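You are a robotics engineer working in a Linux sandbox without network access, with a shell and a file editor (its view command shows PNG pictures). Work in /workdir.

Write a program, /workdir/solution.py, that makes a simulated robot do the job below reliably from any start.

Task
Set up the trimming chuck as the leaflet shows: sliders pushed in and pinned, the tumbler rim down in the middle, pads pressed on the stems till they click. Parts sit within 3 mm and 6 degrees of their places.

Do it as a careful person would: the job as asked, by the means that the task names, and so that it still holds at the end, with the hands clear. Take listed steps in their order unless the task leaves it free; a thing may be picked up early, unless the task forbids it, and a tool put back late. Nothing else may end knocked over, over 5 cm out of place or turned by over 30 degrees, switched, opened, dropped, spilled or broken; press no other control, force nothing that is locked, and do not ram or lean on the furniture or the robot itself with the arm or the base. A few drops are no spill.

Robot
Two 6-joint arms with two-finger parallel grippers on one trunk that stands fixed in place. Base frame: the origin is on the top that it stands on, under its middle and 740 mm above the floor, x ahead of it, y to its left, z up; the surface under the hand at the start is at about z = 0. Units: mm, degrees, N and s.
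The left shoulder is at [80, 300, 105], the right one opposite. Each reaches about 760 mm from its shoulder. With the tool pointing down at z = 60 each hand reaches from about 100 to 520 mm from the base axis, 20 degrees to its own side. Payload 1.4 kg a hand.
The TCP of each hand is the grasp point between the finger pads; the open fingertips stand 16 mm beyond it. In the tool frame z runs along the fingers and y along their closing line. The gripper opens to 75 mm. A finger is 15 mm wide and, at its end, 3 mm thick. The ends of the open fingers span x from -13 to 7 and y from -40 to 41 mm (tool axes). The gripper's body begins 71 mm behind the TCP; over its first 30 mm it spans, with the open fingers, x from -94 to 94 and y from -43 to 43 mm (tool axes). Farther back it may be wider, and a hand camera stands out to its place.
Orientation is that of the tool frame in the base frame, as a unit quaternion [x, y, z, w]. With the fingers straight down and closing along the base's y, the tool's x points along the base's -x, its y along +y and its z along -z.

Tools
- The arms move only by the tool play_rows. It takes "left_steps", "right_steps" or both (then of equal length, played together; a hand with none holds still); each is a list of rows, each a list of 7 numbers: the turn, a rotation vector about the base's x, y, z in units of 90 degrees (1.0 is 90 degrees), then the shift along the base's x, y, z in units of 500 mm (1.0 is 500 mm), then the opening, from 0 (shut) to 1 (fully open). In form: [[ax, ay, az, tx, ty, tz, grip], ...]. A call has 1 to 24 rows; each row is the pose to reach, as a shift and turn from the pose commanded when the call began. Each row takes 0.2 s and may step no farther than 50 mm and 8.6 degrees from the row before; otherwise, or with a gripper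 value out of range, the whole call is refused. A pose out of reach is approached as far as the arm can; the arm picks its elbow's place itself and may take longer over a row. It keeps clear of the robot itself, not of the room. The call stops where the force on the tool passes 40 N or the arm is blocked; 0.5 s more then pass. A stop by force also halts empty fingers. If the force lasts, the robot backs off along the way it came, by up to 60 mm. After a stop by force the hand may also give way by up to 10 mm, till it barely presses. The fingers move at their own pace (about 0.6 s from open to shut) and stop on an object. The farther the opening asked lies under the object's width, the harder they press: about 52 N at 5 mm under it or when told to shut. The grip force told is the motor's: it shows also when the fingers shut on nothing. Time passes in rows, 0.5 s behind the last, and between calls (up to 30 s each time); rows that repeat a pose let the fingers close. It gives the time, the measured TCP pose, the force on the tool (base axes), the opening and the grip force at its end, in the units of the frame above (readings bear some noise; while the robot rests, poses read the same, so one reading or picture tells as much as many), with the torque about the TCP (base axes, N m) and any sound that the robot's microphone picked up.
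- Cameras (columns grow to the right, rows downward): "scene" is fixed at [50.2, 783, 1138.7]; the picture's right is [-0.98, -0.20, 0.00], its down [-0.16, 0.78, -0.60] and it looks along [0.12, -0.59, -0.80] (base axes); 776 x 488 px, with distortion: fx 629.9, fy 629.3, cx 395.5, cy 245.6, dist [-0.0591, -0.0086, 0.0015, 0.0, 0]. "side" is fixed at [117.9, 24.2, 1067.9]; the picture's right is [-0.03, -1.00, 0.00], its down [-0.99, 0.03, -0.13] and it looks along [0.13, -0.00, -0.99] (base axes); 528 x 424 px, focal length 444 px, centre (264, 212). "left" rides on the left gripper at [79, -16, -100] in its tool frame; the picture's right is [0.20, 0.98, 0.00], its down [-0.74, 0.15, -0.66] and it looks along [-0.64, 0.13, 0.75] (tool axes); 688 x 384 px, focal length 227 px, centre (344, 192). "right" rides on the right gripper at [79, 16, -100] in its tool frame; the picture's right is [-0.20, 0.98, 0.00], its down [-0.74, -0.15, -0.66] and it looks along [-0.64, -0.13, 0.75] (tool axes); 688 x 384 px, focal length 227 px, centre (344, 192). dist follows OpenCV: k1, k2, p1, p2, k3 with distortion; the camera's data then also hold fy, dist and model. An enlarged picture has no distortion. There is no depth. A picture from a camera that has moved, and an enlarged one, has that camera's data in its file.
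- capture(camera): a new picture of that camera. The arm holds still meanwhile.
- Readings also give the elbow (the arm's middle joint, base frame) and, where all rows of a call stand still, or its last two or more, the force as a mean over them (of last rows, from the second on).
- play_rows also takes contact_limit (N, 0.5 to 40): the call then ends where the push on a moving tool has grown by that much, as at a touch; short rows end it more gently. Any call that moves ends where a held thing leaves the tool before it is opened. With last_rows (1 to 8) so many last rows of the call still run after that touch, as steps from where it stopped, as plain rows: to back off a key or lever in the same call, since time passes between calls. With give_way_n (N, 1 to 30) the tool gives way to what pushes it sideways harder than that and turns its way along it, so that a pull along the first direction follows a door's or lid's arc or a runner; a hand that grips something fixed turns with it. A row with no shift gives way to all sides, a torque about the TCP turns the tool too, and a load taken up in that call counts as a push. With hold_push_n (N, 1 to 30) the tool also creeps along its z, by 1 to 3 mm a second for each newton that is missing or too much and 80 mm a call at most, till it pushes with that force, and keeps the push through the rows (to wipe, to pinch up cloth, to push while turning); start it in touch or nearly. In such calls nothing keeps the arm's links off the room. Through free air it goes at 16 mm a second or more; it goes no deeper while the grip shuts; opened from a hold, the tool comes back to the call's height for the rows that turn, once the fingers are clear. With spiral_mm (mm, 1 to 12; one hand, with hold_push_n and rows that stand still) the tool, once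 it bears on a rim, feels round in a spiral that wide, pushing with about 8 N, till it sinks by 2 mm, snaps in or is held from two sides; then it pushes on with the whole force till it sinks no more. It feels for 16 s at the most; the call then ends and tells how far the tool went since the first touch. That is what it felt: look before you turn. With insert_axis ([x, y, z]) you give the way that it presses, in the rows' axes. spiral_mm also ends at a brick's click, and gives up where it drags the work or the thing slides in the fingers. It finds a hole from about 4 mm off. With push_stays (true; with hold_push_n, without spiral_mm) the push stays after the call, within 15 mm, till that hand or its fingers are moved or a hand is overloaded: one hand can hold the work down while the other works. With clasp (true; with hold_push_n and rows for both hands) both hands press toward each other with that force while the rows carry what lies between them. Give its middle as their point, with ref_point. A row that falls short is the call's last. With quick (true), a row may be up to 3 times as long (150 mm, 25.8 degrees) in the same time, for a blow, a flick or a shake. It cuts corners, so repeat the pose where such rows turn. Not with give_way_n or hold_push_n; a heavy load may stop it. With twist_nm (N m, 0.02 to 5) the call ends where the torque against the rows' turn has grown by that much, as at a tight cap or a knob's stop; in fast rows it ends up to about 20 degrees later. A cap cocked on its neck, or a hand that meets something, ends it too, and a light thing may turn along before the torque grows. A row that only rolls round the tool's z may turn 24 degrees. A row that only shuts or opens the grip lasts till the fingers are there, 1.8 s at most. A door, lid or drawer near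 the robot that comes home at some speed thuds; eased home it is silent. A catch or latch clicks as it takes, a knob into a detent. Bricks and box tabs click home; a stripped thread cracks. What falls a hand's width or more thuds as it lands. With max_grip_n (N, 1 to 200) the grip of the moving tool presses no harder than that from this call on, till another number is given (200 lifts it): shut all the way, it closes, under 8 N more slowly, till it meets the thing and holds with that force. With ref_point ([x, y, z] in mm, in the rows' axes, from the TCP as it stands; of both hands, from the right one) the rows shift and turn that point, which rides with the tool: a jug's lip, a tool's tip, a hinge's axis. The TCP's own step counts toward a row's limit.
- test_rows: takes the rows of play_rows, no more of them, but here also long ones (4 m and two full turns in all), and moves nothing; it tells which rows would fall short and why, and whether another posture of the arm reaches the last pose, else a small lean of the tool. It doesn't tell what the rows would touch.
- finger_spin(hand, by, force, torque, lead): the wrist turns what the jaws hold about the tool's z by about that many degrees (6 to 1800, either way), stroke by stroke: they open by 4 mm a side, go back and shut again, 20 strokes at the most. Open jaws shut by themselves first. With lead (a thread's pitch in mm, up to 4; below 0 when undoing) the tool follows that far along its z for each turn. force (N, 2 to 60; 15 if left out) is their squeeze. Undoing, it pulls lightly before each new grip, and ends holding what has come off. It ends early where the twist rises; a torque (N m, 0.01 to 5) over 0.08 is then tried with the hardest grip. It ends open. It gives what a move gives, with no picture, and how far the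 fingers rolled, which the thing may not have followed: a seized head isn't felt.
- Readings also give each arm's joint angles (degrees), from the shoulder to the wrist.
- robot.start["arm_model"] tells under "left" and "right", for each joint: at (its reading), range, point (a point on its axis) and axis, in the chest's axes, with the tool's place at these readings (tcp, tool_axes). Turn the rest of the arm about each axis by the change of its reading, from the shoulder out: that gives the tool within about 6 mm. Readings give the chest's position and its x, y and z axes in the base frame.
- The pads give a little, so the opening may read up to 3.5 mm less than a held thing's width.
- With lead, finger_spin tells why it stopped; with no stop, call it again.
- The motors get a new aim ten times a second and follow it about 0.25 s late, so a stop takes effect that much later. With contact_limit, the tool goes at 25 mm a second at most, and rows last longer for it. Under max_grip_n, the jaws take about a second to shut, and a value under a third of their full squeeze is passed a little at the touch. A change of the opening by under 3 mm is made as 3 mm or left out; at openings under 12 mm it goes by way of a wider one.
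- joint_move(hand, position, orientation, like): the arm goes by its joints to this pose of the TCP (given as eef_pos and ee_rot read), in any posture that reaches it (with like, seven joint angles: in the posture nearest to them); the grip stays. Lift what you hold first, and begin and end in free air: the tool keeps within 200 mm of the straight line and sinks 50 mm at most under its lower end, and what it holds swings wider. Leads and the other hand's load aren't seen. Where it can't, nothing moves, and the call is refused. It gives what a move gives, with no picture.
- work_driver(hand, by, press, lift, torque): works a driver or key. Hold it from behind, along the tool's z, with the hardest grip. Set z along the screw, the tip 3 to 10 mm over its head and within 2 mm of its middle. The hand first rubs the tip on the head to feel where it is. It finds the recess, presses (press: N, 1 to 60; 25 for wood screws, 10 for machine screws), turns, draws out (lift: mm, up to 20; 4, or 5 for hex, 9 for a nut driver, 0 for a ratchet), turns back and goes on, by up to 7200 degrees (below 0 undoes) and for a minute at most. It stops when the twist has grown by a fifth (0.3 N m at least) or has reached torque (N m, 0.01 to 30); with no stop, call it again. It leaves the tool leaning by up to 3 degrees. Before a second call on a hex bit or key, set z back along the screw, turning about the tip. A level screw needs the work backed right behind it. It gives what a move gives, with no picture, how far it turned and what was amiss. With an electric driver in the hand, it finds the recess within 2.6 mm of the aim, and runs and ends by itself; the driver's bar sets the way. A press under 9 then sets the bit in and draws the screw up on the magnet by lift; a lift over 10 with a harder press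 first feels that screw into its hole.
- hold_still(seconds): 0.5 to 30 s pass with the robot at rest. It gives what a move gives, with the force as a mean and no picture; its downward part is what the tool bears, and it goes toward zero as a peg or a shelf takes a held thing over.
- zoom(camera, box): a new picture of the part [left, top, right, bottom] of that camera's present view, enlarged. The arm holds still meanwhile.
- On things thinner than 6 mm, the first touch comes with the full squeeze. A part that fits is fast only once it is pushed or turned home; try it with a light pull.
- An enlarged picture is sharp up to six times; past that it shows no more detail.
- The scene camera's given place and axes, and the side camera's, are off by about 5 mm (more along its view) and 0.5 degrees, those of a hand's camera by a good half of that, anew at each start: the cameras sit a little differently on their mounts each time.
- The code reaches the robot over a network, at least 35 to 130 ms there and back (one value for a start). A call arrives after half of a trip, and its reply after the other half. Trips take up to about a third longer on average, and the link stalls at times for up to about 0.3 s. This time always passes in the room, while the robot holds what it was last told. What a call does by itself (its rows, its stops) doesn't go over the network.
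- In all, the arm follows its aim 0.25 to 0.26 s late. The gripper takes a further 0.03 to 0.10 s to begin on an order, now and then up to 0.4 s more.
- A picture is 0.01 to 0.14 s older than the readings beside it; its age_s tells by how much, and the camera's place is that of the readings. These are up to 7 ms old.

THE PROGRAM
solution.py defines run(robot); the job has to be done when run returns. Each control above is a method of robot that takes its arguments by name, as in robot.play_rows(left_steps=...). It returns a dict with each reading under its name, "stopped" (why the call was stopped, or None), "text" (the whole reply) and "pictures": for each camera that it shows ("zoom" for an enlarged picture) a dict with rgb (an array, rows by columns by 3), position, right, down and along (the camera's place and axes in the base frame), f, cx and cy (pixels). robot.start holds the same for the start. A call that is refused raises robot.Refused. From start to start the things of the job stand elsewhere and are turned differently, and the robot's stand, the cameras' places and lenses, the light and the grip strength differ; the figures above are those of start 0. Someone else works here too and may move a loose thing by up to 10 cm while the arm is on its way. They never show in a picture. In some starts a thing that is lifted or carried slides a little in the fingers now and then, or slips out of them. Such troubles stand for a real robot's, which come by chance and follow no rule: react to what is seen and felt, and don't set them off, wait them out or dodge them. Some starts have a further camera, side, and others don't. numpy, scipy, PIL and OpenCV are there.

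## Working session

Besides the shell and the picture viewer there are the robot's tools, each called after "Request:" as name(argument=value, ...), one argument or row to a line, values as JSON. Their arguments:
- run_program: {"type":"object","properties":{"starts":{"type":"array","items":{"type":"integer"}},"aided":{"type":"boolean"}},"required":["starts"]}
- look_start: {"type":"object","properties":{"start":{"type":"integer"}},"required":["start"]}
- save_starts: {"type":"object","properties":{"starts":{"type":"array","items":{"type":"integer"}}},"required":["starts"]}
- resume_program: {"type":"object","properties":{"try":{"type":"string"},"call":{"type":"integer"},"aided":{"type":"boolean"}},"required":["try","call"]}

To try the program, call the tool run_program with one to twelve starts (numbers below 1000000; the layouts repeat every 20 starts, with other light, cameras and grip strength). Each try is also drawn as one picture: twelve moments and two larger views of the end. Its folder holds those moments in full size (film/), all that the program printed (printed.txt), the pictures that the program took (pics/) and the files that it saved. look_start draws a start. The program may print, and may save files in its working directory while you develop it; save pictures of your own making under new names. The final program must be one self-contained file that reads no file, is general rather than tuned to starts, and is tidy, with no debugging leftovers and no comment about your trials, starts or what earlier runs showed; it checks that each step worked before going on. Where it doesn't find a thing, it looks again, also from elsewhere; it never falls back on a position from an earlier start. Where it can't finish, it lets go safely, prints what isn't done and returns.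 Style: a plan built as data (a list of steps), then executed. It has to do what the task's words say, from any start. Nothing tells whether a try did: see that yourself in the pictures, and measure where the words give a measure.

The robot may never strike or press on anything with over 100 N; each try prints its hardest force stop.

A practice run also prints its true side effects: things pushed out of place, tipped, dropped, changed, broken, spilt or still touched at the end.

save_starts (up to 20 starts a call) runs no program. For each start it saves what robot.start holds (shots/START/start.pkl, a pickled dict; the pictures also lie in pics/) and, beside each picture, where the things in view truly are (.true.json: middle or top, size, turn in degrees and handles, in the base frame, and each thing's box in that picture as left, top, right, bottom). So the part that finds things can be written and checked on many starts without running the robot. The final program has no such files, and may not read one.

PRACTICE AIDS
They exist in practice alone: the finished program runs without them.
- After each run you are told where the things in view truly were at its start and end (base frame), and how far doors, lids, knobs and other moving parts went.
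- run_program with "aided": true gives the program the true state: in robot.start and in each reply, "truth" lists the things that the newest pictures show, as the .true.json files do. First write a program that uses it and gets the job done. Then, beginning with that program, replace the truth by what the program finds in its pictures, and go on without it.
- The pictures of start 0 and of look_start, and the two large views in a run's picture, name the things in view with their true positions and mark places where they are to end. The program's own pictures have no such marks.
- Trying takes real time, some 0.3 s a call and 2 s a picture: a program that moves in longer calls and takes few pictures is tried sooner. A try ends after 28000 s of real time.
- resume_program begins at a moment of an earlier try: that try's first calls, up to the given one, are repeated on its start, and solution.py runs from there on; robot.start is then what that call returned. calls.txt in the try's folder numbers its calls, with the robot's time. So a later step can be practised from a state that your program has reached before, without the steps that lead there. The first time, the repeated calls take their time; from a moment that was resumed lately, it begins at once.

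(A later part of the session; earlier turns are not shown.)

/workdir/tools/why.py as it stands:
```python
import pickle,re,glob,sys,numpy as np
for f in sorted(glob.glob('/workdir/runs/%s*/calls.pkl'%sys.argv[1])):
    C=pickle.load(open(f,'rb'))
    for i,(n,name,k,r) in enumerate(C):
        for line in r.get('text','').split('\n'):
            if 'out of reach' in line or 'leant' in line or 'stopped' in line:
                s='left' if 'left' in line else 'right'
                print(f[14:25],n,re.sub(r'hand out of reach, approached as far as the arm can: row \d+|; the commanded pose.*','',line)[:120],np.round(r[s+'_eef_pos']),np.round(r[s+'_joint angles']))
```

Request:
run_program(
  starts=[306,315,325,337,346,311],
)

```text
start 306: the program ran to its end; ended at 718 s after 451 calls; force stops 0; side effects: none; picture: runs/043_start306/film.png
truly, at the start (base frame, mm): jaw slider middle [454.0, 239.0, 26.0], turned -27.0 degrees; locking pin middle [445.0, 315.0, 30.0], turned -90.0 degrees; jaw stem middle [445.0, -125.0, 42.0], turned -90.0 degrees; jaw slider middle [342.0, 224.0, 26.0], turned 115.0 degrees; locking pin middle [390.0, 315.0, 30.0], turned -90.0 degrees; jaw stem middle [395.0, -125.0, 42.0], turned -90.0 degrees; jaw slider middle [181.0, 213.0, 14.0], turned 177.0 degrees; locking pin middle [335.0, 315.0, 30.0], turned -90.0 degrees; jaw stem middle [345.0, -125.0, 42.0], turned -90.0 degrees; upturned tumbler middle [237.0, -114.0, 55.0], turned 5.0 degrees; jaw pad middle [506.0, -244.0, 17.0], turned -80.0 degrees; jaw pad middle [445.0, -269.0, 17.0], turned 132.0 degrees; jaw pad middle [196.0, -194.0, 17.0], turned 91.0 degrees; chuck plate middle [355.0, 50.0, 28.0], turned -90.0 degrees; chuck board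 middle [355.0, 50.0, 14.0], turned -90.0 degrees; chuck leaflet middle [618.0, 74.0, 133.0], turned -89.0 degrees
truly, at the end (base frame, mm): jaw slider middle [414.0, 50.0, 50.0], turned 0.0 degrees; locking pin middle [318.0, 114.0, 46.0], turned -157.0 degrees; jaw stem middle [396.0, 50.0, 74.0], turned -75.0 degrees; jaw slider middle [325.0, 101.0, 50.0], turned 120.0 degrees; locking pin middle [429.0, 50.0, 46.0], turned -98.0 degrees; jaw stem middle [334.0, 85.0, 74.0], turned -59.0 degrees; jaw slider middle [325.0, -1.0, 50.0], turned -119.0 degrees; locking pin middle [318.0, -14.0, 46.0], turned 156.0 degrees; jaw stem middle [334.0, 15.0, 74.0], turned -75.0 degrees; upturned tumbler middle [354.0, 51.0, 71.0], turned 9.0 degrees; jaw pad middle [396.0, 50.0, 102.0], turned -78.0 degrees; jaw pad middle [334.0, 15.0, 102.0], turned -100.0 degrees; jaw pad middle [334.0, 85.0, 102.0], turned 154.0 degrees; orange t-shirt middle [364.0, 632.0, 32.0], its own corners (two of the hem, then the upper outer ends) [[359.0, 711.0, 1.0], [369.0, 639.0, 1.0], [266.0, 582.0, 1.0], [441.0, 687.0, 1.0]], the middle of its top edge [342.0, 548.0, 5.0], 21% lying open; chuck plate middle [355.0, 50.0, 28.0], turned -90.0 degrees; chuck board middle [355.0, 50.0, 14.0], turned -90.0 degrees
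Trouble with 'press pad 3 on till it clicks': the left arm was stopped: out of reach
Trouble with 'press pad 3 on till it clicks': the left arm was stopped: out of reach
The chuck is set up.

start 315: the program ran to its end; ended at 638 s after 424 calls; force stops 0; side effects: none; picture: runs/043_start315/film.png
truly, at the start (base frame, mm): jaw slider middle [490.0, 204.0, 26.0], turned -5.0 degrees; locking pin middle [445.0, 265.0, 30.0], turned -90.0 degrees; jaw stem middle [445.0, -175.0, 42.0], turned -90.0 degrees; jaw slider middle [363.0, 204.0, 26.0], turned -105.0 degrees; locking pin middle [390.0, 265.0, 30.0], turned -90.0 degrees; jaw stem middle [395.0, -175.0, 42.0], turned -90.0 degrees; jaw slider middle [296.0, 173.0, 26.0], turned 16.0 degrees; locking pin middle [335.0, 265.0, 30.0], turned -90.0 degrees; jaw stem middle [345.0, -175.0, 42.0], turned -90.0 degrees; upturned tumbler middle [167.0, -172.0, 43.0], turned -133.0 degrees; jaw pad middle [450.0, -255.0, 22.0], turned 90.0 degrees; jaw pad middle [473.0, -306.0, 22.0], turned 174.0 degrees; jaw pad middle [314.0, -263.0, 22.0], turned 128.0 degrees; orange t-shirt middle [364.0, 582.0, 32.0], its own corners (two of the hem, then the upper outer ends) [[359.0, 661.0, 1.0], [369.0, 589.0, 1.0], [266.0, 532.0, 1.0], [441.0, 637.0, 1.0]], the middle of its top edge [342.0, 498.0, 5.0], 21% lying open; chuck plate middle [355.0, 0.0, 28.0], turned -90.0 degrees; chuck board middle [355.0, 0.0, 14.0], turned -90.0 degrees
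truly, at the end (base frame, mm): jaw slider middle [414.0, 0.0, 50.0], turned 0.0 degrees; locking pin middle [318.0, 64.0, 46.0], turned -152.0 degrees; jaw stem middle [396.0, -1.0, 74.0], turned -59.0 degrees; jaw slider middle [326.0, 51.0, 50.0], turned 119.0 degrees; locking pin middle [429.0, 0.0, 46.0], turned -78.0 degrees; jaw stem middle [334.0, -36.0, 74.0], turned -60.0 degrees; jaw slider middle [325.0, -52.0, 50.0], turned -120.0 degrees; locking pin middle [318.0, -64.0, 46.0], turned 146.0 degrees; jaw stem middle [334.0, 35.0, 74.0], turned -74.0 degrees; upturned tumbler middle [355.0, 1.0, 71.0], turned -133.0 degrees; jaw pad middle [334.0, 35.0, 102.0], turned -179.0 degrees; jaw pad middle [334.0, -36.0, 102.0], turned -127.0 degrees; jaw pad middle [396.0, -1.0, 102.0], turned 128.0 degrees; orange t-shirt middle [364.0, 582.0, 32.0], its own corners (two of the hem, then the upper outer ends) [[359.0, 661.0, 1.0], [369.0, 589.0, 1.0], [266.0, 532.0, 1.0], [441.0, 637.0, 1.0]], the middle of its top edge [342.0, 498.0, 5.0], 21% lying open; chuck plate middle [355.0, 0.0, 28.0], turned -90.0 degrees; chuck board middle [355.0, 0.0, 14.0], turned -90.0 degrees
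The chuck is set up.

start 325: the program ran to its end; ended at 682 s after 436 calls; force stops 0; side effects: none; picture: runs/043_start325/film.png
truly, at the start (base frame, mm): jaw slider middle [441.0, 249.0, 26.0], turned -9.0 degrees; locking pin middle [395.0, 315.0, 30.0], turned -90.0 degrees; jaw stem middle [395.0, -125.0, 42.0], turned -90.0 degrees; jaw slider middle [313.0, 245.0, 26.0], turned 156.0 degrees; locking pin middle [340.0, 315.0, 30.0], turned -90.0 degrees; jaw stem middle [345.0, -125.0, 42.0], turned -90.0 degrees; jaw slider middle [135.0, 238.0, 19.0], turned -129.0 degrees; locking pin middle [285.0, 315.0, 30.0], turned -90.0 degrees; jaw stem middle [295.0, -125.0, 42.0], turned -90.0 degrees; upturned tumbler middle [210.0, -140.0, 55.0], turned -90.0 degrees; jaw pad middle [454.0, -250.0, 17.0], turned 136.0 degrees; jaw pad middle [344.0, -204.0, 22.0], turned 4.0 degrees; jaw pad middle [264.0, -205.0, 22.0], turned 90.0 degrees; chuck plate middle [305.0, 50.0, 28.0], turned -90.0 degrees; chuck board middle [305.0, 50.0, 14.0], turned -90.0 degrees; chuck leaflet middle [585.0, 36.0, 133.0], turned -89.0 degrees
truly, at the end (base frame, mm): jaw slider middle [364.0, 50.0, 50.0], turned 0.0 degrees; locking pin middle [268.0, 114.0, 46.0], turned -151.0 degrees; jaw stem middle [345.0, 50.0, 74.0], turned -75.0 degrees; jaw slider middle [275.0, 101.0, 50.0], turned 120.0 degrees; locking pin middle [267.0, -14.0, 46.0], turned 153.0 degrees; jaw stem middle [284.0, 14.0, 74.0], turned -60.0 degrees; jaw slider middle [275.0, -2.0, 50.0], turned -120.0 degrees; locking pin middle [379.0, 50.0, 46.0], turned -89.0 degrees; jaw stem middle [284.0, 85.0, 74.0], turned -59.0 degrees; upturned tumbler middle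 [304.0, 50.0, 71.0], turned -81.0 degrees; jaw pad middle [345.0, 50.0, 102.0], turned 147.0 degrees; jaw pad middle [284.0, 85.0, 102.0], turned 91.0 degrees; jaw pad middle [284.0, 14.0, 102.0], turned 136.0 degrees; orange t-shirt middle [314.0, 632.0, 32.0], its own corners (two of the hem, then the upper outer ends) [[309.0, 711.0, 1.0], [319.0, 639.0, 1.0], [216.0, 582.0, 1.0], [391.0, 687.0, 1.0]], the middle of its top edge [292.0, 548.0, 5.0], 21% lying open; chuck plate middle [305.0, 50.0, 28.0], turned -90.0 degrees; chuck board middle [305.0, 50.0, 14.0], turned -90.0 degrees
The chuck is set up.

start 337: the program ran to its end; ended at 700 s after 441 calls; force stops 0; side effects: none; picture: runs/043_start337/film.png
truly, at the start (base frame, mm): jaw slider middle [511.0, 134.0, 19.0], turned -90.0 degrees; locking pin middle [500.0, 299.0, 17.0], turned 173.0 degrees; jaw stem middle [445.0, -125.0, 42.0], turned -90.0 degrees; jaw slider middle [349.0, 251.0, 26.0], turned -117.0 degrees; locking pin middle [425.0, 292.0, 29.0], turned -32.0 degrees; jaw stem middle [395.0, -125.0, 42.0], turned -90.0 degrees; jaw slider middle [198.0, 232.0, 21.0], turned -119.0 degrees; locking pin middle [335.0, 315.0, 30.0], turned -90.0 degrees; jaw stem middle [345.0, -125.0, 42.0], turned -90.0 degrees; upturned tumbler middle [182.0, -108.0, 43.0], turned 19.0 degrees; jaw pad middle [464.0, -173.0, 22.0], turned -134.0 degrees; jaw pad middle [479.0, -258.0, 22.0], turned -48.0 degrees; jaw pad middle [263.0, -189.0, 22.0], turned -139.0 degrees; chuck plate middle [355.0, 50.0, 28.0], turned -90.0 degrees; chuck board middle [355.0, 50.0, 14.0], turned -90.0 degrees; chuck leaflet middle [635.0, 50.0, 133.0], turned -90.0 degrees
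truly, at the end (base frame, mm): jaw slider middle [325.0, -1.0, 50.0], turned -120.0 degrees; locking pin middle [429.0, 50.0, 46.0], turned 172.0 degrees; jaw stem middle [395.0, 49.0, 74.0], turned -76.0 degrees; jaw slider middle [325.0, 102.0, 50.0], turned 120.0 degrees; locking pin middle [318.0, 115.0, 46.0], turned -92.0 degrees; jaw stem middle [335.0, 86.0, 74.0], turned -60.0 degrees; jaw slider middle [414.0, 50.0, 50.0], turned 0.0 degrees; locking pin middle [318.0, -14.0, 46.0], turned 168.0 degrees; jaw stem middle [334.0, 15.0, 74.0], turned -76.0 degrees; upturned tumbler middle [355.0, 51.0, 71.0], turned 34.0 degrees; jaw pad middle [334.0, 15.0, 102.0], turned -121.0 degrees; jaw pad middle [395.0, 49.0, 102.0], turned -21.0 degrees; jaw pad middle [335.0, 86.0, 102.0], turned -117.0 degrees; orange t-shirt middle [364.0, 632.0, 32.0], its own corners (two of the hem, then the upper outer ends) [[359.0, 711.0, 1.0], [369.0, 639.0, 1.0], [266.0, 582.0, 1.0], [441.0, 687.0, 1.0]], the middle of its top edge [342.0, 548.0, 5.0], 21% lying open; chuck plate middle [355.0, 50.0, 28.0], turned -90.0 degrees; chuck board middle [355.0, 50.0, 14.0], turned -90.0 degrees
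Trouble with 'push slider 2 in': the left arm was stopped: out of reach
The chuck is set up.

start 346: the program ran to its end; ended at 751 s after 472 calls; force stops 0; side effects: none; picture: runs/043_start346/film.png
truly, at the start (base frame, mm): jaw slider middle [454.0, 239.0, 26.0], turned -27.0 degrees; locking pin middle [445.0, 315.0, 30.0], turned -90.0 degrees; jaw stem middle [445.0, -125.0, 42.0], turned -90.0 degrees; jaw slider middle [342.0, 224.0, 26.0], turned 115.0 degrees; locking pin middle [390.0, 315.0, 30.0], turned -90.0 degrees; jaw stem middle [395.0, -125.0, 42.0], turned -90.0 degrees; jaw slider middle [181.0, 213.0, 14.0], turned 177.0 degrees; locking pin middle [335.0, 315.0, 30.0], turned -90.0 degrees; jaw stem middle [345.0, -125.0, 42.0], turned -90.0 degrees; upturned tumbler middle [237.0, -114.0, 55.0], turned 5.0 degrees; jaw pad middle [506.0, -244.0, 17.0], turned -80.0 degrees; jaw pad middle [445.0, -269.0, 17.0], turned 132.0 degrees; jaw pad middle [196.0, -194.0, 17.0], turned 91.0 degrees; chuck plate middle [355.0, 50.0, 28.0], turned -90.0 degrees; chuck board middle [355.0, 50.0, 14.0], turned -90.0 degrees; chuck leaflet middle [618.0, 74.0, 133.0], turned -89.0 degrees
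truly, at the end (base frame, mm): jaw slider middle [414.0, 50.0, 50.0], turned 0.0 degrees; locking pin middle [318.0, 114.0, 46.0], turned -148.0 degrees; jaw stem middle [396.0, 50.0, 74.0], turned -79.0 degrees; jaw slider middle [325.0, 101.0, 50.0], turned 120.0 degrees; locking pin middle [429.0, 50.0, 46.0], turned -106.0 degrees; jaw stem middle [334.0, 85.0, 74.0], turned -60.0 degrees; jaw slider middle [326.0, -1.0, 50.0], turned -119.0 degrees; locking pin middle [318.0, -14.0, 46.0], turned 173.0 degrees; jaw stem middle [335.0, 15.0, 74.0], turned -74.0 degrees; upturned tumbler middle [354.0, 51.0, 71.0], turned 48.0 degrees; jaw pad middle [335.0, 15.0, 102.0], turned -33.0 degrees; jaw pad middle [396.0, 50.0, 102.0], turned -147.0 degrees; jaw pad middle [334.0, 85.0, 102.0], turned 155.0 degrees; orange t-shirt middle [364.0, 632.0, 32.0], its own corners (two of the hem, then the upper outer ends) [[359.0, 711.0, 1.0], [369.0, 639.0, 1.0], [266.0, 582.0, 1.0], [441.0, 687.0, 1.0]], the middle of its top edge [342.0, 548.0, 5.0], 21% lying open; chuck plate middle [355.0, 50.0, 28.0], turned -90.0 degrees; chuck board middle [355.0, 50.0, 14.0], turned -90.0 degrees
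Trouble with 'press pad 3 on till it clicks': the left arm was stopped: out of reach
Trouble with 'press pad 3 on till it clicks': the left arm was stopped: out of reach
The chuck is set up.

start 311: the program ran to its end; ended at 683 s after 434 calls; force stops 0; side effects: none; picture: runs/043_start311/film.png
truly, at the start (base frame, mm): jaw slider middle [462.0, 216.0, 26.0], turned -119.0 degrees; locking pin middle [445.0, 315.0, 30.0], turned -90.0 degrees; jaw stem middle [445.0, -125.0, 42.0], turned -90.0 degrees; jaw slider middle [360.0, 225.0, 26.0], turned 0.0 degrees; locking pin middle [390.0, 315.0, 30.0], turned -90.0 degrees; jaw stem middle [395.0, -125.0, 42.0], turned -90.0 degrees; jaw slider middle [272.0, 225.0, 26.0], turned 0.0 degrees; locking pin middle [264.0, 291.0, 29.0], turned 97.0 degrees; jaw stem middle [345.0, -125.0, 42.0], turned -90.0 degrees; upturned tumbler middle [152.0, -153.0, 24.0], turned -96.0 degrees; jaw pad middle [478.0, -220.0, 22.0], turned -165.0 degrees; jaw pad middle [398.0, -198.0, 22.0], turned 91.0 degrees; jaw pad middle [314.0, -205.0, 22.0], turned 90.0 degrees; chuck plate middle [355.0, 50.0, 28.0], turned -90.0 degrees; chuck board middle [355.0, 50.0, 14.0], turned -90.0 degrees; chuck leaflet middle [633.0, 133.0, 133.0], turned -93.0 degrees
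truly, at the end (base frame, mm): jaw slider middle [325.0, 101.0, 50.0], turned 119.0 degrees; locking pin middle [318.0, 114.0, 46.0], turned -164.0 degrees; jaw stem middle [395.0, 50.0, 74.0], turned -76.0 degrees; jaw slider middle [414.0, 50.0, 50.0], turned 0.0 degrees; locking pin middle [318.0, -14.0, 46.0], turned 153.0 degrees; jaw stem middle [334.0, 85.0, 74.0], turned -60.0 degrees; jaw slider middle [325.0, -1.0, 50.0], turned -120.0 degrees; locking pin middle [429.0, 50.0, 46.0], turned 99.0 degrees; jaw stem middle [334.0, 14.0, 74.0], turned -75.0 degrees; upturned tumbler middle [354.0, 51.0, 71.0], turned 86.0 degrees; jaw pad middle [334.0, 14.0, 102.0], turned -116.0 degrees; jaw pad middle [395.0, 50.0, 102.0], turned 108.0 degrees; jaw pad middle [334.0, 85.0, 102.0], turned 105.0 degrees; orange t-shirt middle [364.0, 632.0, 32.0], its own corners (two of the hem, then the upper outer ends) [[359.0, 711.0, 1.0], [369.0, 639.0, 1.0], [266.0, 582.0, 1.0], [441.0, 687.0, 1.0]], the middle of its top edge [342.0, 548.0, 5.0], 21% lying open; chuck plate middle [355.0, 50.0, 28.0], turned -90.0 degrees; chuck board middle [355.0, 50.0, 14.0], turned -90.0 degrees
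The chuck is set up.
```

```bash
cd /workdir; cp -r src src_043; cat runs/043*/out.txt | grep " lag" | awk '{print $2}' | sort -n | awk '{a[NR]=$1} END{print NR, a[int(NR/2)], a[int(NR*.9)], a[NR-2],a[NR-1],a[NR]}'; for r in 306 346 337; do python tools/why.py 043_start$r | cut -c1-420; done; grep -B7 -A4 "out of reach" runs/043_start306/out.txt | grep -v "approach\|   id" | cut -c1-150
```

```text
80 1.5 3.0 4.2 4.5 4.8
043_start30 399 left  (row 3: the arm would meet the robot's body; short by 4.0 mm and 0.0 degrees) [ 189. -174.   35.] [ 81.  36.   0.  80.  47. 123.  87.]
043_start30 409 left  (row 3: the arm would meet the robot's body; short by 5.0 mm and 0.0 degrees) [ 190. -174.   36.] [ 81.  36.   0.  80.  47. 123.  87.]
043_start34 422 left  (row 3: the arm would meet the robot's body; short by 3.0 mm and 0.0 degrees) [ 190. -175.   36.] [ 81.  36.   0.  80.  47. 123.  87.]
043_start34 432 left  (row 4: the arm would meet the robot's body; short by 6.0 mm and 0.0 degrees) [ 191. -174.   37.] [ 81.  36.   0.  80.  47. 123.  87.]
043_start33 78 left  (row 5: the arm would meet the robot's body; short by 5.0 mm and 0.0 degrees) [197. 242.  46.] [ 30.  -9.   0. 133.  62.  97.   1.]
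   regard 0.98 54 [-0.17 -0.07  0.18] [ 0.06 -0.04 -0.05] trim [0.15 0.07 0.32]
   held at [ 0.35 -0.06  0.18]
   study pad [ 40.94  -0.41 101.63] tilt 0 merit 0.94 first 0.94 seat 0 True [-0.07 -0.45 -0.07] 0.3
CK 392 look 86 t=620 cpu=109 MB 238
 take pad [-158.98 -243.09   16.67] left to 1 cost 12.2 lean 55
   study pad [-159.24 -243.22   17.15] tilt 90 merit 0.82 first 0.92 
Trouble with 'press pad 3 on till it clicks': the left arm was stopped: out of reach
 take pad [-159.24 -243.22   17.15] left to 1 cost 17.7 lean 55
   study pad [-159.24 -243.27   17.16] tilt 90 merit 0.90 first 0.92 
Trouble with 'press pad 3 on till it clicks': the left arm was stopped: out of reach
 take pad [-159.24 -243.27   17.16] left to 1 cost 23.9 lean 60
   study pad [-159.26 -243.26   17.18] tilt 90 merit 0.90 first 0.92 
```

```bash
cd /workdir && ls && cat final.sh && wc -l src/*
```

```text
build.sh
drop.json
exp
final.sh
final_038.py
pics
resume.txt
runs
shots
solution.py
src
src_027
src_031
src_034
src_037
src_041
src_043
start0
tools
v
#!/bin/bash
# final.sh [SRC] -> solution.py without debug lines
cd /workdir; cat ${1:-src}/*.py | grep -v '#DBG *$' > solution.py; python -c "import ast;ast.parse(open('solution.py').read())"; wc -l solution.py
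   136 src/a_geo.py
   355 src/b_fit.py
   132 src/c_shapes.py
   142 src/c_xparts.py
    86 src/d_cal.py
   277 src/e_find.py
   198 src/f_arm.py
   110 src/g_room.py
   334 src/h_cell.py
   222 src/i_plan.py
   352 src/j_work.py
    70 src/k_main.py
  2414 total
```

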